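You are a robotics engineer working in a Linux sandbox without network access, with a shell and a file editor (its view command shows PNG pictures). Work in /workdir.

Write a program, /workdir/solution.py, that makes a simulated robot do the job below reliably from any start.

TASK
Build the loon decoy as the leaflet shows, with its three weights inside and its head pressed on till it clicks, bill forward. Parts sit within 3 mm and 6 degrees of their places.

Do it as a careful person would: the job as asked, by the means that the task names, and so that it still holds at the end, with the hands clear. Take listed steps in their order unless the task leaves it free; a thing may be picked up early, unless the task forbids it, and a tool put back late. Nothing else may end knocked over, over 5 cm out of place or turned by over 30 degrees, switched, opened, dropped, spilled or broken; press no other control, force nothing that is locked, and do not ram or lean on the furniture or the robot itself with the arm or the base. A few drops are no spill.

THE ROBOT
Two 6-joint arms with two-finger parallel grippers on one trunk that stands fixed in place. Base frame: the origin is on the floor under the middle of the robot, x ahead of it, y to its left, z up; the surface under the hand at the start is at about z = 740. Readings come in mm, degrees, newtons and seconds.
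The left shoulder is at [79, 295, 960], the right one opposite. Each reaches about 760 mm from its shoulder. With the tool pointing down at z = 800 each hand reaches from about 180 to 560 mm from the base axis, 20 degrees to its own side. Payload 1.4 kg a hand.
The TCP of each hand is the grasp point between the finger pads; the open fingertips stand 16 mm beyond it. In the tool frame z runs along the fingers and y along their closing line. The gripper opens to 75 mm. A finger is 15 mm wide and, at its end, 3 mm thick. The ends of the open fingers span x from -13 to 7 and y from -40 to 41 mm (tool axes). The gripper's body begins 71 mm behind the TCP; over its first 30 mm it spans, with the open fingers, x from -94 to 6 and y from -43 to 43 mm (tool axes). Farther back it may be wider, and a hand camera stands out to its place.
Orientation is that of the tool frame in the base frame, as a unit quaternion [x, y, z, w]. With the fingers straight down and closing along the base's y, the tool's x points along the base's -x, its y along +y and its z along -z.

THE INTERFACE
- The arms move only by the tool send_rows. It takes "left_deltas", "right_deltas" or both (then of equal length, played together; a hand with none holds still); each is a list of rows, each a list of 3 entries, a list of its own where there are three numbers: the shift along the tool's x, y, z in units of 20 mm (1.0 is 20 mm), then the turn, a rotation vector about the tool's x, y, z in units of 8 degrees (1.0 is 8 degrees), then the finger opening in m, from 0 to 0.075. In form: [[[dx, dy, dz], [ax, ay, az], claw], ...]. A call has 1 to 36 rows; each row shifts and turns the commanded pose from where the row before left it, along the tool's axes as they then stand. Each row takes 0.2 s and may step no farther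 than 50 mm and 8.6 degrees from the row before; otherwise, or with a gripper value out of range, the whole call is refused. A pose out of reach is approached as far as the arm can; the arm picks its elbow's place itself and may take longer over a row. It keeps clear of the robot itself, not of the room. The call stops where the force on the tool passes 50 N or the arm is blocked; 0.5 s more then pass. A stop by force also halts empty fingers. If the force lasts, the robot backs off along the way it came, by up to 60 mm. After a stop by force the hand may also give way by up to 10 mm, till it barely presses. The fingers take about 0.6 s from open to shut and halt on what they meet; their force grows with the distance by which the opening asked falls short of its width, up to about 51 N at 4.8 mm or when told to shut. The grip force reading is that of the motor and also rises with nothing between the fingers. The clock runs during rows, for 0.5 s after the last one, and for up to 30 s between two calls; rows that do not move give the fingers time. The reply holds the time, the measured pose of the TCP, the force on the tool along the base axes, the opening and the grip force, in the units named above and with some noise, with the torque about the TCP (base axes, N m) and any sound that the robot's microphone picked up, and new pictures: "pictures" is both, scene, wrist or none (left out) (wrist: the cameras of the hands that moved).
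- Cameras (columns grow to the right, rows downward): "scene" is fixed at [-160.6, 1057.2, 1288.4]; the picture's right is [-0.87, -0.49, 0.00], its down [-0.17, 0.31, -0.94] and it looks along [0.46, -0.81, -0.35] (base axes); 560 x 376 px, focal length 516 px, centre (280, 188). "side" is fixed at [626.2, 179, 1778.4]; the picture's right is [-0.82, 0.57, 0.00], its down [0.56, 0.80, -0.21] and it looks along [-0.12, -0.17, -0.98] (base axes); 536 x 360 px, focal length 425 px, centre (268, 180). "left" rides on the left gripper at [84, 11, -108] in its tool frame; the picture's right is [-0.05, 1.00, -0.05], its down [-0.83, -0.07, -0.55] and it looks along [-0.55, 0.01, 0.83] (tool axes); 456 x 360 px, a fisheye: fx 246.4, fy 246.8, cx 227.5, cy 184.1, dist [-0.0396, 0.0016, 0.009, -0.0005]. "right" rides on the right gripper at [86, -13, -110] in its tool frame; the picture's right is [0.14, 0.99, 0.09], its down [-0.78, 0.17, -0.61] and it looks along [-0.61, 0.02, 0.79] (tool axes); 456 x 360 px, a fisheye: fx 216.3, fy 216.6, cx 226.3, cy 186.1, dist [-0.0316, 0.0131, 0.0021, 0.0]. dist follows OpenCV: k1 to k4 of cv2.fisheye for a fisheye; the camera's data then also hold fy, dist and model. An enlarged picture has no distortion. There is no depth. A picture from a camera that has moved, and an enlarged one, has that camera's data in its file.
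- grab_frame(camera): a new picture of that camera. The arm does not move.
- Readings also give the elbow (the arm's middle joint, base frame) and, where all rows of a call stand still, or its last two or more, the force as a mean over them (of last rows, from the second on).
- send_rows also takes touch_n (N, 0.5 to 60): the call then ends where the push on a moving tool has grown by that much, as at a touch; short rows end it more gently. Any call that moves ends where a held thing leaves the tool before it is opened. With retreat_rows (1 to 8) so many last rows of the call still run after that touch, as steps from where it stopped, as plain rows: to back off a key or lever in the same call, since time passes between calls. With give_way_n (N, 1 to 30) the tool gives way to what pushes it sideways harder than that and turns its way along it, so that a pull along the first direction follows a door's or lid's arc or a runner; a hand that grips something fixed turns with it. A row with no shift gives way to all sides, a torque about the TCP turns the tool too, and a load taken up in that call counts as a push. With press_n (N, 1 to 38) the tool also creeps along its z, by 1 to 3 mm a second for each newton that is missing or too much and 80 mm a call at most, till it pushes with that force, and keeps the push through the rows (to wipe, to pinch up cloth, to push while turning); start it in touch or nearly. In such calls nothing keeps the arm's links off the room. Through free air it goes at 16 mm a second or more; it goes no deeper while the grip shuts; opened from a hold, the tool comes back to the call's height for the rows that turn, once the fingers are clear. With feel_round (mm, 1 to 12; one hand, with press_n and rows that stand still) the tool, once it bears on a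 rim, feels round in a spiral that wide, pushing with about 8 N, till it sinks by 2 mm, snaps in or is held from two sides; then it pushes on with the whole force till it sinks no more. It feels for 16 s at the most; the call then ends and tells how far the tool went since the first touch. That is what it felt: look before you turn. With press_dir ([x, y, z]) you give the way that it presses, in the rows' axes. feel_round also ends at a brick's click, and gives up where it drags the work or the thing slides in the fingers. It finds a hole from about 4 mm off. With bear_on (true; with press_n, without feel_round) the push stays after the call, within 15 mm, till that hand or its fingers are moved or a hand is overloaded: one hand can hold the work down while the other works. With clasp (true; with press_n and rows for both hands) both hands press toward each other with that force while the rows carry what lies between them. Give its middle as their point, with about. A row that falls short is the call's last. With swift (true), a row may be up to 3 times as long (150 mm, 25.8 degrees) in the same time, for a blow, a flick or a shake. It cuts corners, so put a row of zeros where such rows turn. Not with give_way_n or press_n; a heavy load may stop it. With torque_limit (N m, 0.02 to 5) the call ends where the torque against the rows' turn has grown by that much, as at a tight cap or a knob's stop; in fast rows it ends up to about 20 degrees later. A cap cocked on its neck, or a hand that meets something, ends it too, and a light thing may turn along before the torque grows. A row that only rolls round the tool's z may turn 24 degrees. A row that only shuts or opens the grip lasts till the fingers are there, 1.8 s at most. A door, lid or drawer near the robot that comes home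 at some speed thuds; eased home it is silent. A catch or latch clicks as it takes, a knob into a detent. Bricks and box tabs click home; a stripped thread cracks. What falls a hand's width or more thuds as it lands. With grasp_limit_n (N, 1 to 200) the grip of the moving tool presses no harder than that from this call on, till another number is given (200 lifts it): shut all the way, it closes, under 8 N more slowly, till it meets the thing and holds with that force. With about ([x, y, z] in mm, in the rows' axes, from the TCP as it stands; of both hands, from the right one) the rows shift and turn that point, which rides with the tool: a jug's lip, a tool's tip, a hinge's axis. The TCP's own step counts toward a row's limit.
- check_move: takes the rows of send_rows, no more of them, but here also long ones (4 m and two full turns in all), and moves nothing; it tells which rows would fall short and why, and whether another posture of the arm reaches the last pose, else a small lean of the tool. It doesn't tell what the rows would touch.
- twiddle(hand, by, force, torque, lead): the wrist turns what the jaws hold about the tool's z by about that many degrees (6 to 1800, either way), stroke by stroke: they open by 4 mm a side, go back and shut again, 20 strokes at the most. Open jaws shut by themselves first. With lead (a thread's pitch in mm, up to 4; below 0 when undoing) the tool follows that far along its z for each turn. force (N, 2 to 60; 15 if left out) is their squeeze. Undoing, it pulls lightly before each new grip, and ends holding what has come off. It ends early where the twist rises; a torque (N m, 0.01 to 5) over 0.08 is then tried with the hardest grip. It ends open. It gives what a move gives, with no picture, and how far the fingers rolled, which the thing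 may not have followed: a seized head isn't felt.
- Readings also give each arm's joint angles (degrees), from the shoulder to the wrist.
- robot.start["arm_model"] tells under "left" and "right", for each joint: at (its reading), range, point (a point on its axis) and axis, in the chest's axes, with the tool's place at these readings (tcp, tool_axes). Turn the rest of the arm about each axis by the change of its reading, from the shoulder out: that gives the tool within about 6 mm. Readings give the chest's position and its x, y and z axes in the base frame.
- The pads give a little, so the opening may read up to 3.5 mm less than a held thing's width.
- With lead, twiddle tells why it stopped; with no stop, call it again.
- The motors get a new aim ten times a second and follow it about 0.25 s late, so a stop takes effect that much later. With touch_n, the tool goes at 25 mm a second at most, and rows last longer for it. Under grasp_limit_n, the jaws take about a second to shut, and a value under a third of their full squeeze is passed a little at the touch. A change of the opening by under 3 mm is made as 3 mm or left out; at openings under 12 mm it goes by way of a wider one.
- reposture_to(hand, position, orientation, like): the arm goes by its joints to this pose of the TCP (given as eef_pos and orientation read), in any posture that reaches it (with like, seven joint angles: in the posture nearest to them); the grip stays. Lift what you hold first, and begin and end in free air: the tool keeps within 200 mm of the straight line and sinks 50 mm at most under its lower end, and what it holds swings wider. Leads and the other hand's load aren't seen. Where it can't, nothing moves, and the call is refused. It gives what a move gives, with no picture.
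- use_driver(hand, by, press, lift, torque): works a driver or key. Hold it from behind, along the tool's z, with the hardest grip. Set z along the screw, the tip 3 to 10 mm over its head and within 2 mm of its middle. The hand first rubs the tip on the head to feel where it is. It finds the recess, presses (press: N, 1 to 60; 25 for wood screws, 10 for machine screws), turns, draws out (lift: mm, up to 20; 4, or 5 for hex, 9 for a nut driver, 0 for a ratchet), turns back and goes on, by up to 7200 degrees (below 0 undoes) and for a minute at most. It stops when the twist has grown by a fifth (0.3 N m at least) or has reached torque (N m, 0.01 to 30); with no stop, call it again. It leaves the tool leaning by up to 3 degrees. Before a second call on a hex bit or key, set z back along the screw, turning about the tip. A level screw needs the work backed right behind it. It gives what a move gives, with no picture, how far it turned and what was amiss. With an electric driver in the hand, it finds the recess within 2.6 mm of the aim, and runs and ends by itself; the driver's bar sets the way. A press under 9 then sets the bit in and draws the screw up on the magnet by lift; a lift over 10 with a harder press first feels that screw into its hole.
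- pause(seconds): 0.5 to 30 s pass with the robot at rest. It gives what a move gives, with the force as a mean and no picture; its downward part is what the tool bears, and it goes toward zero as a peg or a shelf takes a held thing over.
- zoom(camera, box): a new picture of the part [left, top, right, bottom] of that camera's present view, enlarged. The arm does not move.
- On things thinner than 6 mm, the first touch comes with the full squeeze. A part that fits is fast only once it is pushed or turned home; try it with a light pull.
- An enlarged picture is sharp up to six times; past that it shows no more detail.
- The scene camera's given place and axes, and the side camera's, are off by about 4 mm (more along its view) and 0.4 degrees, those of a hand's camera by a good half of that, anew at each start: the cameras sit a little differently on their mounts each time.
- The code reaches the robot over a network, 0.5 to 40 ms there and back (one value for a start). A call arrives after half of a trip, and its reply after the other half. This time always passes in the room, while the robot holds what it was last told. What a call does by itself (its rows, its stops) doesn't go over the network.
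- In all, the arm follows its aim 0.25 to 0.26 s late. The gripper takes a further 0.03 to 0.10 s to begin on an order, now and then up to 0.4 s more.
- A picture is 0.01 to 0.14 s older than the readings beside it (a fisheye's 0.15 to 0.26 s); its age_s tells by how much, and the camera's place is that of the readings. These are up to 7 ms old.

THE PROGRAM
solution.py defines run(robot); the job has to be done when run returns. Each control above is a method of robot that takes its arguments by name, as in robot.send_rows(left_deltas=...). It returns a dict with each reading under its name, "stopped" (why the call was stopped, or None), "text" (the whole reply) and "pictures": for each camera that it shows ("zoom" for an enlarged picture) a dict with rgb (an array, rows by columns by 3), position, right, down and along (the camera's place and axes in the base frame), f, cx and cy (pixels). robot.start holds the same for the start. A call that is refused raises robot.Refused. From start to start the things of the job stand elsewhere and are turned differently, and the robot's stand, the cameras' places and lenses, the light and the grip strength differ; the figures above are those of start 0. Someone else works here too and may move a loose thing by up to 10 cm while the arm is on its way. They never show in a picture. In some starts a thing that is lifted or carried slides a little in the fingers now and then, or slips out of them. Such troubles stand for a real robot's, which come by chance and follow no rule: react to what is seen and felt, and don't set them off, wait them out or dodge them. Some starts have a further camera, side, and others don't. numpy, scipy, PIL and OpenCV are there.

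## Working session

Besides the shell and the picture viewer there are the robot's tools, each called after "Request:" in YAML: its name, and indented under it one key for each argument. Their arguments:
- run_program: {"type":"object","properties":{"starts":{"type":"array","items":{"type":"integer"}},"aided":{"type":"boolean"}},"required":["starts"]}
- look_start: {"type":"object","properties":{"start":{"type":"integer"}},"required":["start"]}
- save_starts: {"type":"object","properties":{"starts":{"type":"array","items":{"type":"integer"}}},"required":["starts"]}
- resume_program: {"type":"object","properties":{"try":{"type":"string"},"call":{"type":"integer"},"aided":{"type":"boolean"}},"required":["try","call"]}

Start 0 reads:
time_s: 0.0
left_eef_pos: [326.6, 223.6, 971.8]
left_orientation: [0.002, 1.0, 0.002, 0.002]
left_wrist_force: [-0.6, 0.2, -0.7]
left_ft_torque: [0.0, -0.01, 0.0]
left_grip_width: 75.0
left_grasp_force: 0.0
left_joint angles: [14.0, 10.3, 0.0, 95.2, 74.4, 90.2, 13.8]
left_elbow: [124.9, 284.0, 1219.7]
right_eef_pos: [318.0, -102.4, 972.2]
right_orientation: [-0.002, 1.0, 0.004, 0.001]
right_wrist_force: [-0.7, 0.4, 1.1]
right_ft_torque: [-0.01, -0.03, 0.01]
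right_grip_width: 75.0
right_grasp_force: 0.1
right_joint angles: [33.1, 19.3, 0.0, 83.7, 76.7, 89.6, 32.9]
right_elbow: [150.1, -241.9, 1208.9]
chest position: [-0.1, 0.1, 960.0]
chest axes: [[1.0, 0.0, 0.0], [0.0, 1.0, 0.0], [0.0, 0.0, 1.0]]
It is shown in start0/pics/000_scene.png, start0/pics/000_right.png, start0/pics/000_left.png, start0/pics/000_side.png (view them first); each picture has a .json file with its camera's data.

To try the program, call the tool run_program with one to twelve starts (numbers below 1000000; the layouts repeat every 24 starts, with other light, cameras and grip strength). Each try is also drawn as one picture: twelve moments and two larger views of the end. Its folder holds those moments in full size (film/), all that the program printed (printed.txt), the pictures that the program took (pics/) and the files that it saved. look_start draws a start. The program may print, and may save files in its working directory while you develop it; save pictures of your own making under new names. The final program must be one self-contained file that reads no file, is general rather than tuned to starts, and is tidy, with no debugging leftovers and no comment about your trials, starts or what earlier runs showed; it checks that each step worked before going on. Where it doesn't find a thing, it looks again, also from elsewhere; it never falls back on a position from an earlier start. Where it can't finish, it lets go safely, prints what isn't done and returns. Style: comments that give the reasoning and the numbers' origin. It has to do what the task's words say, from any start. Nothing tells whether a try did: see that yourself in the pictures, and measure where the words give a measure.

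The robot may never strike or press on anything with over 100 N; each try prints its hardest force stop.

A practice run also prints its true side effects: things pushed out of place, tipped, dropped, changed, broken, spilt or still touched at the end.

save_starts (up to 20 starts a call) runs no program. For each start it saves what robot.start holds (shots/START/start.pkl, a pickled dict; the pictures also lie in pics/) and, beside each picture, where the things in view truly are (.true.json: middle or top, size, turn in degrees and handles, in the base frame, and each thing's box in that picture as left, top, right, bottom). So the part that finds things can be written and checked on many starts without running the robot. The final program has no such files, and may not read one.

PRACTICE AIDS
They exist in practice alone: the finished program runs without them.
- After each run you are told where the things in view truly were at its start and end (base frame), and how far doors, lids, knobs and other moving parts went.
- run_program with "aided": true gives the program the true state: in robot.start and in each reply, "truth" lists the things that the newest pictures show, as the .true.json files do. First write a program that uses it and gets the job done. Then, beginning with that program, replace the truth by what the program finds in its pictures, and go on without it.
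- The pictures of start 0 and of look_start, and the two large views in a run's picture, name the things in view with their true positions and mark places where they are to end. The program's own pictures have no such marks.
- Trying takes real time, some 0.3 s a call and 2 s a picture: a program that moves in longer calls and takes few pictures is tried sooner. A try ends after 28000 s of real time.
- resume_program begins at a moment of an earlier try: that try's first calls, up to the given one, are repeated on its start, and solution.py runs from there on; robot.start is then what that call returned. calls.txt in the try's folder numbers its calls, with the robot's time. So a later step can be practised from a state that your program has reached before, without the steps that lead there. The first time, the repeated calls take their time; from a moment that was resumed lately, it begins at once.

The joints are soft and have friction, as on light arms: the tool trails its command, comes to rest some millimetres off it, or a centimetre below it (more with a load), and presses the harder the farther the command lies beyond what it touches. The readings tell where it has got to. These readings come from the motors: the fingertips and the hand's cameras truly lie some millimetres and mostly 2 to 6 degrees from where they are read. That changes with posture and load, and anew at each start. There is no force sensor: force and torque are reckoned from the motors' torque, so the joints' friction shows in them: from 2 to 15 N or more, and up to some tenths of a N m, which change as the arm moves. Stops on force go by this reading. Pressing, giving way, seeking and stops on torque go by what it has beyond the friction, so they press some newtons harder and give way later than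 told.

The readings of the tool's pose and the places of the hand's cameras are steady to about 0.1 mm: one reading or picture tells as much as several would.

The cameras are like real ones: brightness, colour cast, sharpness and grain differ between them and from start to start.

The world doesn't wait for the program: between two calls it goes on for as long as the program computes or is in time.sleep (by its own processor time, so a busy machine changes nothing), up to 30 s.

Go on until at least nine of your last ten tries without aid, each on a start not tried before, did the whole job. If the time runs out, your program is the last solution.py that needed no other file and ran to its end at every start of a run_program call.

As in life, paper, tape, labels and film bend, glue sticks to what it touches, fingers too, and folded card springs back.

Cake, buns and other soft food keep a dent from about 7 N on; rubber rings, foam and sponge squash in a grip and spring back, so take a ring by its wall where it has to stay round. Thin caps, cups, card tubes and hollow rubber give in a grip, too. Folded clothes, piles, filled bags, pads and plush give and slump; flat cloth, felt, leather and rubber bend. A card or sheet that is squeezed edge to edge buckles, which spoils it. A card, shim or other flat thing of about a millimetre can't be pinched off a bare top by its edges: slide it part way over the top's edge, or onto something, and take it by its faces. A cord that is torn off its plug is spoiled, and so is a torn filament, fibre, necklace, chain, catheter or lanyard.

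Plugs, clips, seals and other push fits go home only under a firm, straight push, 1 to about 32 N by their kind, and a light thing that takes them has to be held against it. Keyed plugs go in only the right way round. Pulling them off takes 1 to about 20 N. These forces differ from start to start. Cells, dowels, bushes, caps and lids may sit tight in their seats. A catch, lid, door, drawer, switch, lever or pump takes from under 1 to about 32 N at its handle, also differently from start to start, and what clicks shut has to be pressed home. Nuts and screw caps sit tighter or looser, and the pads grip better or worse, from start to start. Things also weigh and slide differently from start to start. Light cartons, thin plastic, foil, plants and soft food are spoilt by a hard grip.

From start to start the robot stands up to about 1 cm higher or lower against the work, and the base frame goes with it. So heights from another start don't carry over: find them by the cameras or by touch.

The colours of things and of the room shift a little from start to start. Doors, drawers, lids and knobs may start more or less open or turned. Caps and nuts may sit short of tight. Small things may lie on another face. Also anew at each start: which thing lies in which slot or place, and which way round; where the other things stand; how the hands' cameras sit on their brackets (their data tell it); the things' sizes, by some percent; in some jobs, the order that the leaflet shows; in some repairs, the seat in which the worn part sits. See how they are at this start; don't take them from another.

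```bash
cd /workdir; ls -laR . | head -50; for f in start0/pics/*.json; do echo $f; cat $f; echo; done; nproc; free -g; python3 -V; python3 -c "import cv2, numpy, scipy; print(cv2.__version__, numpy.__version__, scipy.__version__)"
```

```text
.:
total 16
drwxr-xr-x  4 agent agent 4096 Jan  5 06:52 .
drwxr-xr-x 22 root  root  4096 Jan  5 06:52 ..
drwxr-xr-x  2 agent agent 4096 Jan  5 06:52 pics
drwxr-xr-x  3 agent agent 4096 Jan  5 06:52 start0

./pics:
total 8
drwxr-xr-x 2 agent agent 4096 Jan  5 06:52 .
drwxr-xr-x 4 agent agent 4096 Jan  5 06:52 ..

./start0:
total 12
drwxr-xr-x 3 agent agent 4096 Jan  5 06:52 .
drwxr-xr-x 4 agent agent 4096 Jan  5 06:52 ..
drwxr-xr-x 2 agent agent 4096 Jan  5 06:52 pics

./start0/pics:
total 1136
drwxr-xr-x 2 agent agent   4096 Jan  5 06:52 .
drwxr-xr-x 3 agent agent   4096 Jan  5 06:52 ..
-rw-r--r-- 1 agent agent    272 Jan  1  1970 000_left.json
-rw-r--r-- 1 agent agent 239525 Jan  1  1970 000_left.png
-rw-r--r-- 1 agent agent    270 Jan  1  1970 000_right.json
-rw-r--r-- 1 agent agent 251593 Jan  1  1970 000_right.png
-rw-r--r-- 1 agent agent    199 Jan  1  1970 000_scene.json
-rw-r--r-- 1 agent agent 314153 Jan  1  1970 000_scene.png
-rw-r--r-- 1 agent agent    195 Jan  1  1970 000_side.json
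-rw-r--r-- 1 agent agent 326499 Jan  1  1970 000_side.png
start0/pics/000_left.json
{"position": [242.4, 234.3, 1077.7], "right": [0.0528, 0.9972, 0.0526], "down": [0.8284, -0.0732, 0.5555], "along": [0.5578, 0.0143, -0.8299], "f": 246.4, "cx": 227.5, "cy": 184.1, "fy": 246.8, "dist": [-0.0396, 0.0016, 0.009, -0.0005], "model": "fisheye", "age_s": 0.197}
start0/pics/000_right.json
{"position": [230.3, -116.5, 1083.0], "right": [-0.1476, 0.9858, -0.0793], "down": [0.7735, 0.165, 0.6119], "along": [0.6164, 0.0289, -0.7869], "f": 216.3, "cx": 226.3, "cy": 186.1, "fy": 216.6, "dist": [-0.0316, 0.0131, 0.0021, 0.0], "model": "fisheye", "age_s": 0.184}
start0/pics/000_scene.json
{"position": [-160.6, 1057.2, 1288.4], "right": [-0.8697, -0.4937, 0.0], "down": [-0.1735, 0.3057, -0.9362], "along": [0.4622, -0.8142, -0.3515], "f": 516.5, "cx": 280.0, "cy": 188.0, "age_s": 0.096}
start0/pics/000_side.json
{"position": [626.2, 179.0, 1778.4], "right": [-0.8216, 0.5701, 0.0], "down": [0.557, 0.8028, -0.2125], "along": [-0.1212, -0.1746, -0.9772], "f": 425.1, "cx": 268.0, "cy": 180.0, "age_s": 0.092}
2
               total        used        free      shared  buff/cache   available
Mem:               3           0           3           0           0           3
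Swap:              0           0           0
Python 3.13.15
4.12.0 2.3.5 1.16.1
```

View /workdir/start0/pics/000_scene.png

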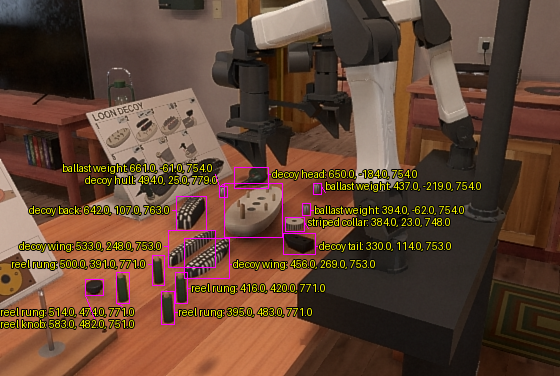

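View /workdir/start0/pics/000_right.png

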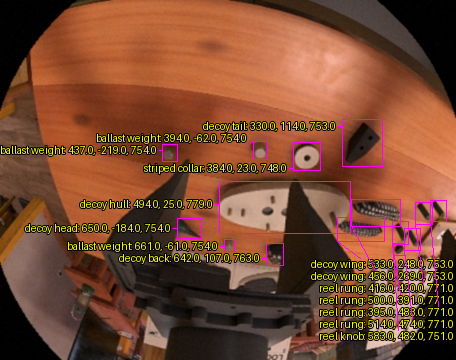

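View /workdir/start0/pics/000_left.png

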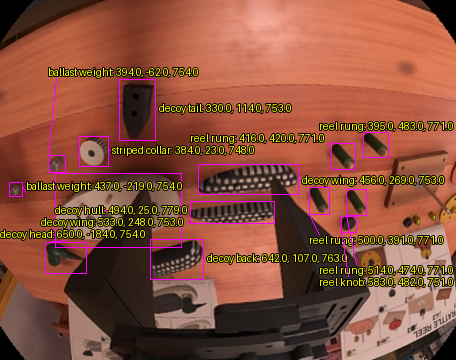

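View /workdir/start0/pics/000_side.png

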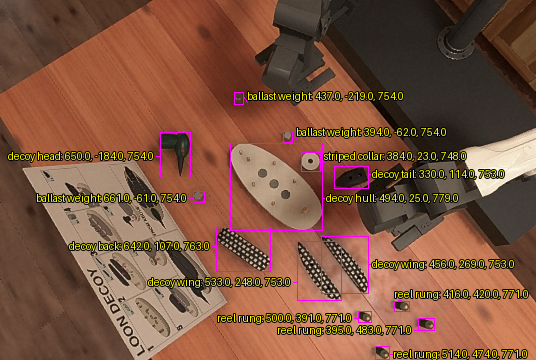

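Request:
save_starts:
  starts: [0,1,2,3,4,5,6,7,8,9,10,11]

```text
shots/0: start.pkl, pics/000_scene.true.json, pics/000_right.true.json, pics/000_left.true.json, pics/000_side.true.json
shots/1: start.pkl, pics/000_scene.true.json, pics/000_right.true.json, pics/000_left.true.json, pics/000_side.true.json
shots/2: start.pkl, pics/000_scene.true.json, pics/000_right.true.json, pics/000_left.true.json, pics/000_side.true.json
shots/3: start.pkl, pics/000_scene.true.json, pics/000_right.true.json, pics/000_left.true.json, pics/000_side.true.json
shots/4: start.pkl, pics/000_scene.true.json, pics/000_right.true.json, pics/000_left.true.json, pics/000_side.true.json
shots/5: start.pkl, pics/000_scene.true.json, pics/000_right.true.json, pics/000_left.true.json, pics/000_side.true.json
shots/6: start.pkl, pics/000_scene.true.json, pics/000_right.true.json, pics/000_left.true.json, pics/000_side.true.json
shots/7: start.pkl, pics/000_scene.true.json, pics/000_right.true.json, pics/000_left.true.json, pics/000_side.true.json
shots/8: start.pkl, pics/000_scene.true.json, pics/000_right.true.json, pics/000_left.true.json, pics/000_side.true.json
shots/9: start.pkl, pics/000_scene.true.json, pics/000_right.true.json, pics/000_left.true.json, pics/000_side.true.json
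shots/10: start.pkl, pics/000_scene.true.json, pics/000_right.true.json, pics/000_left.true.json, pics/000_side.true.json
shots/11: start.pkl, pics/000_scene.true.json, pics/000_right.true.json, pics/000_left.true.json, pics/000_side.true.json
```

Request:
look_start:
  start: 0

```text
time_s: 0.0
left_eef_pos: [326.6, 223.6, 971.8]
left_orientation: [0.002, 1.0, 0.002, 0.002]
left_wrist_force: [-0.6, 0.2, -0.7]
left_ft_torque: [0.0, -0.01, 0.0]
left_grip_width: 75.0
left_grasp_force: 0.0
left_joint angles: [14.0, 10.3, 0.0, 95.2, 74.4, 90.2, 13.8]
left_elbow: [124.9, 284.0, 1219.7]
right_eef_pos: [318.0, -102.4, 972.2]
right_orientation: [-0.002, 1.0, 0.004, 0.001]
right_wrist_force: [-0.7, 0.4, 1.1]
right_ft_torque: [-0.01, -0.03, 0.01]
right_grip_width: 75.0
right_grasp_force: 0.1
right_joint angles: [33.1, 19.3, 0.0, 83.7, 76.7, 89.6, 32.9]
right_elbow: [150.1, -241.9, 1208.9]
chest position: [-0.1, 0.1, 960.0]
chest axes: [[1.0, 0.0, 0.0], [0.0, 1.0, 0.0], [0.0, 0.0, 1.0]]
pictures: runs/002_start0/pics/000_scene.png, runs/002_start0/pics/000_right.png, runs/002_start0/pics/000_left.png, runs/002_start0/pics/000_side.png
```

```bash
cd /workdir; ls -R shots/0 runs; cat shots/0/pics/000_side.true.json; echo; cat shots/0/pics/000_scene.true.json; python3 -c "
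import pickle
s=pickle.load(open('shots/0/start.pkl','rb'))
for k,v in s.items():
    if k=='pictures':
        for c,p in v.items(): print(c,{a:(b if a!='rgb' else b.shape) for a,b in p.items()})
    else: print(k,v)
"
```

```text
runs:
002_start0

runs/002_start0:
pics

runs/002_start0/pics:
000_left.json
000_left.png
000_right.json
000_right.png
000_scene.json
000_scene.png
000_side.json
000_side.png

shots/0:
pics
start.pkl

shots/0/pics:
000_left.json
000_left.png
000_left.true.json
000_right.json
000_right.png
000_right.true.json
000_scene.json
000_scene.png
000_scene.true.json
000_side.json
000_side.png
000_side.true.json
{"time_s": 0.0, "things": [{"name": "decoy hull", "centre": [494.0, 25.0, 779.0], "size": [269.0, 114.0, 77.0], "yaw": -78.0, "tilt": 0, "foot_top_z": [740.0, 818.0], "box": [230, 143, 322, 230]}, {"name": "decoy wing", "centre": [533.0, 248.0, 753.0], "size": [163.0, 33.0, 24.0], "yaw": -87.0, "tilt": 0, "foot_top_z": [740.0, 765.0], "box": [297, 241, 341, 300]}, {"name": "decoy wing", "centre": [456.0, 269.0, 753.0], "size": [163.0, 33.0, 24.0], "yaw": -89.0, "tilt": 0, "foot_top_z": [740.0, 765.0], "box": [321, 236, 368, 293]}, {"name": "ballast weight", "centre": [661.0, -61.0, 754.0], "size": [22.0, 22.0, 27.0], "yaw": -153.0, "tilt": 0, "foot_top_z": [740.0, 767.0], "box": [193, 191, 204, 202]}, {"name": "ballast weight", "centre": [394.0, -62.0, 754.0], "size": [22.0, 22.0, 27.0], "yaw": 166.0, "tilt": 0, "foot_top_z": [740.0, 767.0], "box": [283, 131, 292, 142]}, {"name": "ballast weight", "centre": [437.0, -219.0, 754.0], "size": [22.0, 22.0, 27.0], "yaw": -114.0, "tilt": 0, "foot_top_z": [740.0, 767.0], "box": [234, 92, 243, 104]}, {"name": "decoy back", "centre": [642.0, 107.0, 763.0], "size": [137.0, 41.0, 45.0], "yaw": 110.0, "tilt":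 0, "foot_top_z": [741.0, 786.0], "box": [216, 227, 270, 271]}, {"name": "decoy tail", "centre": [330.0, 114.0, 753.0], "size": [79.0, 39.0, 24.0], "yaw": -16.0, "tilt": 0, "foot_top_z": [741.0, 765.0], "box": [334, 166, 368, 188]}, {"name": "striped collar", "centre": [384.0, 23.0, 748.0], "size": [45.0, 45.0, 16.0], "yaw": 132.0, "tilt": 0, "foot_top_z": [740.0, 756.0], "box": [301, 152, 320, 171]}, {"name": "decoy head", "centre": [650.0, -184.0, 754.0], "size": [111.0, 39.0, 69.0], "yaw": -126.0, "tilt": 88, "foot_top_z": [721.0, 786.0], "box": [160, 132, 190, 177]}, {"name": "reel rung", "centre": [416.0, 420.0, 771.0], "size": [19.0, 19.0, 60.0], "yaw": -91.0, "tilt": 0, "foot_top_z": [740.0, 801.0], "box": [394, 301, 409, 311]}, {"name": "reel rung", "centre": [500.0, 391.0, 771.0], "size": [19.0, 19.0, 60.0], "yaw": -50.0, "tilt": 0, "foot_top_z": [740.0, 801.0], "box": [358, 311, 371, 322]}, {"name": "reel rung", "centre": [395.0, 483.0, 771.0], "size": [19.0, 19.0, 60.0], "yaw": -94.0, "tilt": 0, "foot_top_z": [740.0, 801.0], "box": [418, 318, 434, 330]}, {"name": "reel rung", "centre": [514.0, 474.0, 771.0], "size": [19.0, 19.0, 60.0], "yaw": -99.0, "tilt": 0, "foot_top_z": [740.0, 801.0], "box": [375, 346, 389, 359]}, {"name": "reel knob", "centre": [583.0, 482.0, 751.0], "size": [32.0, 32.0, 20.0], "yaw": -118.0, "tilt": 0, "foot_top_z": [740.0, 761.0]}]}
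{"time_s": 0.0, "things": [{"name": "decoy hull", "centre": [494.0, 25.0, 779.0], "size": [269.0, 114.0, 77.0], "yaw": -78.0, "tilt": 0, "foot_top_z": [740.0, 818.0], "box": [224, 183, 282, 237]}, {"name": "decoy wing", "centre": [533.0, 248.0, 753.0], "size": [163.0, 33.0, 24.0], "yaw": -87.0, "tilt": 0, "foot_top_z": [740.0, 765.0], "box": [168, 230, 215, 267]}, {"name": "decoy wing", "centre": [456.0, 269.0, 753.0], "size": [163.0, 33.0, 24.0], "yaw": -89.0, "tilt": 0, "foot_top_z": [740.0, 765.0], "box": [184, 238, 229, 278]}, {"name": "ballast weight", "centre": [661.0, -61.0, 754.0], "size": [22.0, 22.0, 27.0], "yaw": -153.0, "tilt": 0, "foot_top_z": [740.0, 767.0], "box": [219, 186, 227, 197]}, {"name": "ballast weight", "centre": [394.0, -62.0, 754.0], "size": [22.0, 22.0, 27.0], "yaw": 166.0, "tilt": 0, "foot_top_z": [740.0, 767.0], "box": [302, 203, 310, 215]}, {"name": "ballast weight", "centre": [437.0, -219.0, 754.0], "size": [22.0, 22.0, 27.0], "yaw": -114.0, "tilt": 0, "foot_top_z": [740.0, 767.0], "box": [313, 183, 321, 194]}, {"name": "decoy back", "centre": [642.0, 107.0, 763.0], "size": [137.0, 41.0, 45.0], "yaw": 110.0, "tilt": 0, "foot_top_z": [741.0, 786.0], "box": [176, 196, 206, 230]}, {"name": "decoy tail", "centre": [330.0, 114.0, 753.0], "size": [79.0, 39.0, 24.0], "yaw": -16.0, "tilt": 0, "foot_top_z": [741.0, 765.0], "box": [283, 233, 315, 254]}, {"name": "striped collar", "centre": [384.0, 23.0, 748.0], "size": [45.0, 45.0, 16.0], "yaw": 132.0, "tilt": 0, "foot_top_z": [740.0, 756.0], "box": [285, 217, 304, 231]}, {"name": "decoy head", "centre": [650.0, -184.0, 754.0], "size": [111.0, 39.0, 69.0], "yaw": -126.0, "tilt": 88, "foot_top_z": [721.0, 786.0], "box": [234, 167, 268, 188]}, {"name": "reel rung", "centre": [416.0, 420.0, 771.0], "size":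 [19.0, 19.0, 60.0], "yaw": -91.0, "tilt": 0, "foot_top_z": [740.0, 801.0], "box": [175, 272, 187, 303]}, {"name": "reel rung", "centre": [500.0, 391.0, 771.0], "size": [19.0, 19.0, 60.0], "yaw": -50.0, "tilt": 0, "foot_top_z": [740.0, 801.0], "box": [152, 255, 164, 285]}, {"name": "reel rung", "centre": [395.0, 483.0, 771.0], "size": [19.0, 19.0, 60.0], "yaw": -94.0, "tilt": 0, "foot_top_z": [740.0, 801.0], "box": [161, 291, 174, 324]}, {"name": "reel rung", "centre": [514.0, 474.0, 771.0], "size": [19.0, 19.0, 60.0], "yaw": -99.0, "tilt": 0, "foot_top_z": [740.0, 801.0], "box": [116, 272, 129, 303]}, {"name": "reel knob", "centre": [583.0, 482.0, 751.0], "size": [32.0, 32.0, 20.0], "yaw": -118.0, "tilt": 0, "foot_top_z": [740.0, 761.0], "box": [85, 279, 103, 295]}]}stopped None
text time_s: 0.0
left_eef_pos: [326.6, 223.6, 971.8]
left_orientation: [0.002, 1.0, 0.002, 0.002]
left_wrist_force: [-0.6, 0.2, -0.7]
left_ft_torque: [0.0, -0.01, 0.0]
left_grip_width: 75.0
left_grasp_force: 0.0
left_joint angles: [14.0, 10.3, 0.0, 95.2, 74.4, 90.2, 13.8]
left_elbow: [124.9, 284.0, 1219.7]
right_eef_pos: [318.0, -102.4, 972.2]
right_orientation: [-0.002, 1.0, 0.004, 0.001]
right_wrist_force: [-0.7, 0.4, 1.1]
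right_ft_torque: [-0.01, -0.03, 0.01]
right_grip_width: 75.0
right_grasp_force: 0.1
right_joint angles: [33.1, 19.3, 0.0, 83.7, 76.7, 89.6, 32.9]
right_elbow: [150.1, -241.9, 1208.9]
chest position: [-0.1, 0.1, 960.0]
chest axes: [[1.0, 0.0, 0.0], [0.0, 1.0, 0.0], [0.0, 0.0, 1.0]]
time_s 0.0
left_eef_pos [326.6, 223.6, 971.8]
left_orientation [0.002, 1.0, 0.002, 0.002]
left_wrist_force [-0.6, 0.2, -0.7]
left_ft_torque [0.0, -0.01, 0.0]
left_grip_width 75.0
left_grasp_force 0.0
left_joint angles [14.0, 10.3, 0.0, 95.2, 74.4, 90.2, 13.8]
left_elbow [124.9, 284.0, 1219.7]
right_eef_pos [318.0, -102.4, 972.2]
right_orientation [-0.002, 1.0, 0.004, 0.001]
right_wrist_force [-0.7, 0.4, 1.1]
right_ft_torque [-0.01, -0.03, 0.01]
right_grip_width 75.0
right_grasp_force 0.1
right_joint angles [33.1, 19.3, 0.0, 83.7, 76.7, 89.6, 32.9]
right_elbow [150.1, -241.9, 1208.9]
chest position [-0.1, 0.1, 960.0]
chest axes [[1.0, 0.0, 0.0], [0.0, 1.0, 0.0], [0.0, 0.0, 1.0]]
scene {'position': array([-160.6, 1057.2, 1288.4]), 'right': array([-0.8697, -0.4937,  0.    ]), 'down': array([-0.1735,  0.3057, -0.9362]), 'along': array([ 0.4622, -0.8142, -0.3515]), 'f': 516.5, 'cx': 280.0, 'cy': 188.0, 'age_s': 0.096, 'rgb': (376, 560, 3)}
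right {'position': array([ 230.3, -116.5, 1083. ]), 'right': array([-0.1476,  0.9858, -0.0793]), 'down': array([0.7735, 0.165 , 0.6119]), 'along': array([ 0.6164,  0.0289, -0.7869]), 'f': 216.3, 'cx': 226.3, 'cy': 186.1, 'fy': 216.6, 'dist': array([-0.0316,  0.0131,  0.0021,  0.    ]), 'model': 'fisheye', 'age_s': 0.184, 'rgb': (360, 456, 3)}
left {'position': array([ 242.4,  234.3, 1077.7]), 'right': array([0.0528, 0.9972, 0.0526]), 'down': array([ 0.8284, -0.0732,  0.5555]), 'along': array([ 0.5578,  0.0143, -0.8299]), 'f': 246.4, 'cx': 227.5, 'cy': 184.1, 'fy': 246.8, 'dist': array([-0.0396,  0.0016,  0.009 , -0.0005]), 'model': 'fisheye', 'age_s': 0.197, 'rgb': (360, 456, 3)}
side {'position': array([ 626.2,  179. , 1778.4]), 'right': array([-0.8216,  0.5701,  0.    ]), 'down': array([ 0.557 ,  0.8028, -0.2125]), 'along': array([-0.1212, -0.1746, -0.9772]), 'f': 425.1, 'cx': 268.0, 'cy': 180.0, 'age_s': 0.092, 'rgb': (360, 536, 3)}
arm_model {'left': {'at': [13.96, 10.27, 0.0, 95.17, 74.36, 90.22, 13.75], 'range': [[-148.0, 173.0], [-88.0, 118.0], [0.0, 0.0], [2.0, 175.0], [-88.0, 88.0], [2.0, 178.0], [-118.0, 118.0]], 'point': [[60.0, 300.0, -40.9], [79.4, 295.2, 0.0], [79.4, 295.2, 0.0], [125.1, 283.8, 259.8], [369.8, 223.0, 252.4], [408.4, 213.4, 178.5], [370.2, 223.1, 143.1]], 'axis': [[0.0, 0.0, -1.0], [0.2412, 0.9705, 0.0], [0.0, 0.0, 0.0], [0.2412, 0.9705, 0.0], [0.2412, 0.9705, 0.0], [0.9705, -0.2412, 0.0035], [-0.0043, -0.0029, 1.0]], 'slides': [False, False, False, False, False, False, False], 'tcp': [326.8, 223.6, 11.9], 'tool_axes': [[-1.0, 0.0035, -0.0043], [0.0035, 1.0, 0.0029], [0.0043, 0.0029, -1.0]]}, 'right': {'at': [33.08, 19.26, 0.0, 83.71, 76.65, 89.65, 32.89], 'range': [[-148.0, 173.0], [-88.0, 118.0], [0.0, 0.0], [2.0, 175.0], [-88.0, 88.0], [2.0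, 178.0], [-118.0, 118.0]], 'point': [[60.0, -300.0, -40.9], [76.7, -289.1, 0.0], [76.7, -289.1, 0.0], [149.7, -241.5, 249.2], [361.0, -103.9, 252.7], [394.6, -82.1, 179.0], [361.5, -103.3, 143.4]], 'axis': [[0.0, 0.0, 1.0], [-0.5458, 0.8379, 0.0], [0.0, 0.0, 0.0], [-0.5458, 0.8379, 0.0], [-0.5458, 0.8379, 0.0], [-0.8379, -0.5458, -0.0065], [0.0021, 0.0087, -1.0]], 'slides': [False, False, False, False, False, False, False], 'tcp': [317.8, -102.3, 12.3], 'tool_axes': [[-1.0, -0.0033, -0.0021], [-0.0033, 1.0, 0.0087], [0.0021, 0.0087, -1.0]]}}
```

Request:
save_starts:
  starts: [12,13,14,15,16,17,18,19,20,21,22,23]

```text
shots/12: start.pkl, pics/000_scene.true.json, pics/000_right.true.json, pics/000_left.true.json, pics/000_side.true.json
shots/13: start.pkl, pics/000_scene.true.json, pics/000_right.true.json, pics/000_left.true.json, pics/000_side.true.json
shots/14: start.pkl, pics/000_scene.true.json, pics/000_right.true.json, pics/000_left.true.json, pics/000_side.true.json
shots/15: start.pkl, pics/000_scene.true.json, pics/000_right.true.json, pics/000_left.true.json, pics/000_side.true.json
shots/16: start.pkl, pics/000_scene.true.json, pics/000_right.true.json, pics/000_left.true.json, pics/000_side.true.json
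shots/17: start.pkl, pics/000_scene.true.json, pics/000_right.true.json, pics/000_left.true.json, pics/000_side.true.json
shots/18: start.pkl, pics/000_scene.true.json, pics/000_right.true.json, pics/000_left.true.json, pics/000_side.true.json
shots/19: start.pkl, pics/000_scene.true.json, pics/000_right.true.json, pics/000_left.true.json, pics/000_side.true.json
shots/20: start.pkl, pics/000_scene.true.json, pics/000_right.true.json, pics/000_left.true.json, pics/000_side.true.json
shots/21: start.pkl, pics/000_scene.true.json, pics/000_right.true.json, pics/000_left.true.json, pics/000_side.true.json
shots/22: start.pkl, pics/000_scene.true.json, pics/000_right.true.json, pics/000_left.true.json, pics/000_side.true.json
shots/23: start.pkl, pics/000_scene.true.json, pics/000_right.true.json, pics/000_left.true.json, pics/000_side.true.json
```

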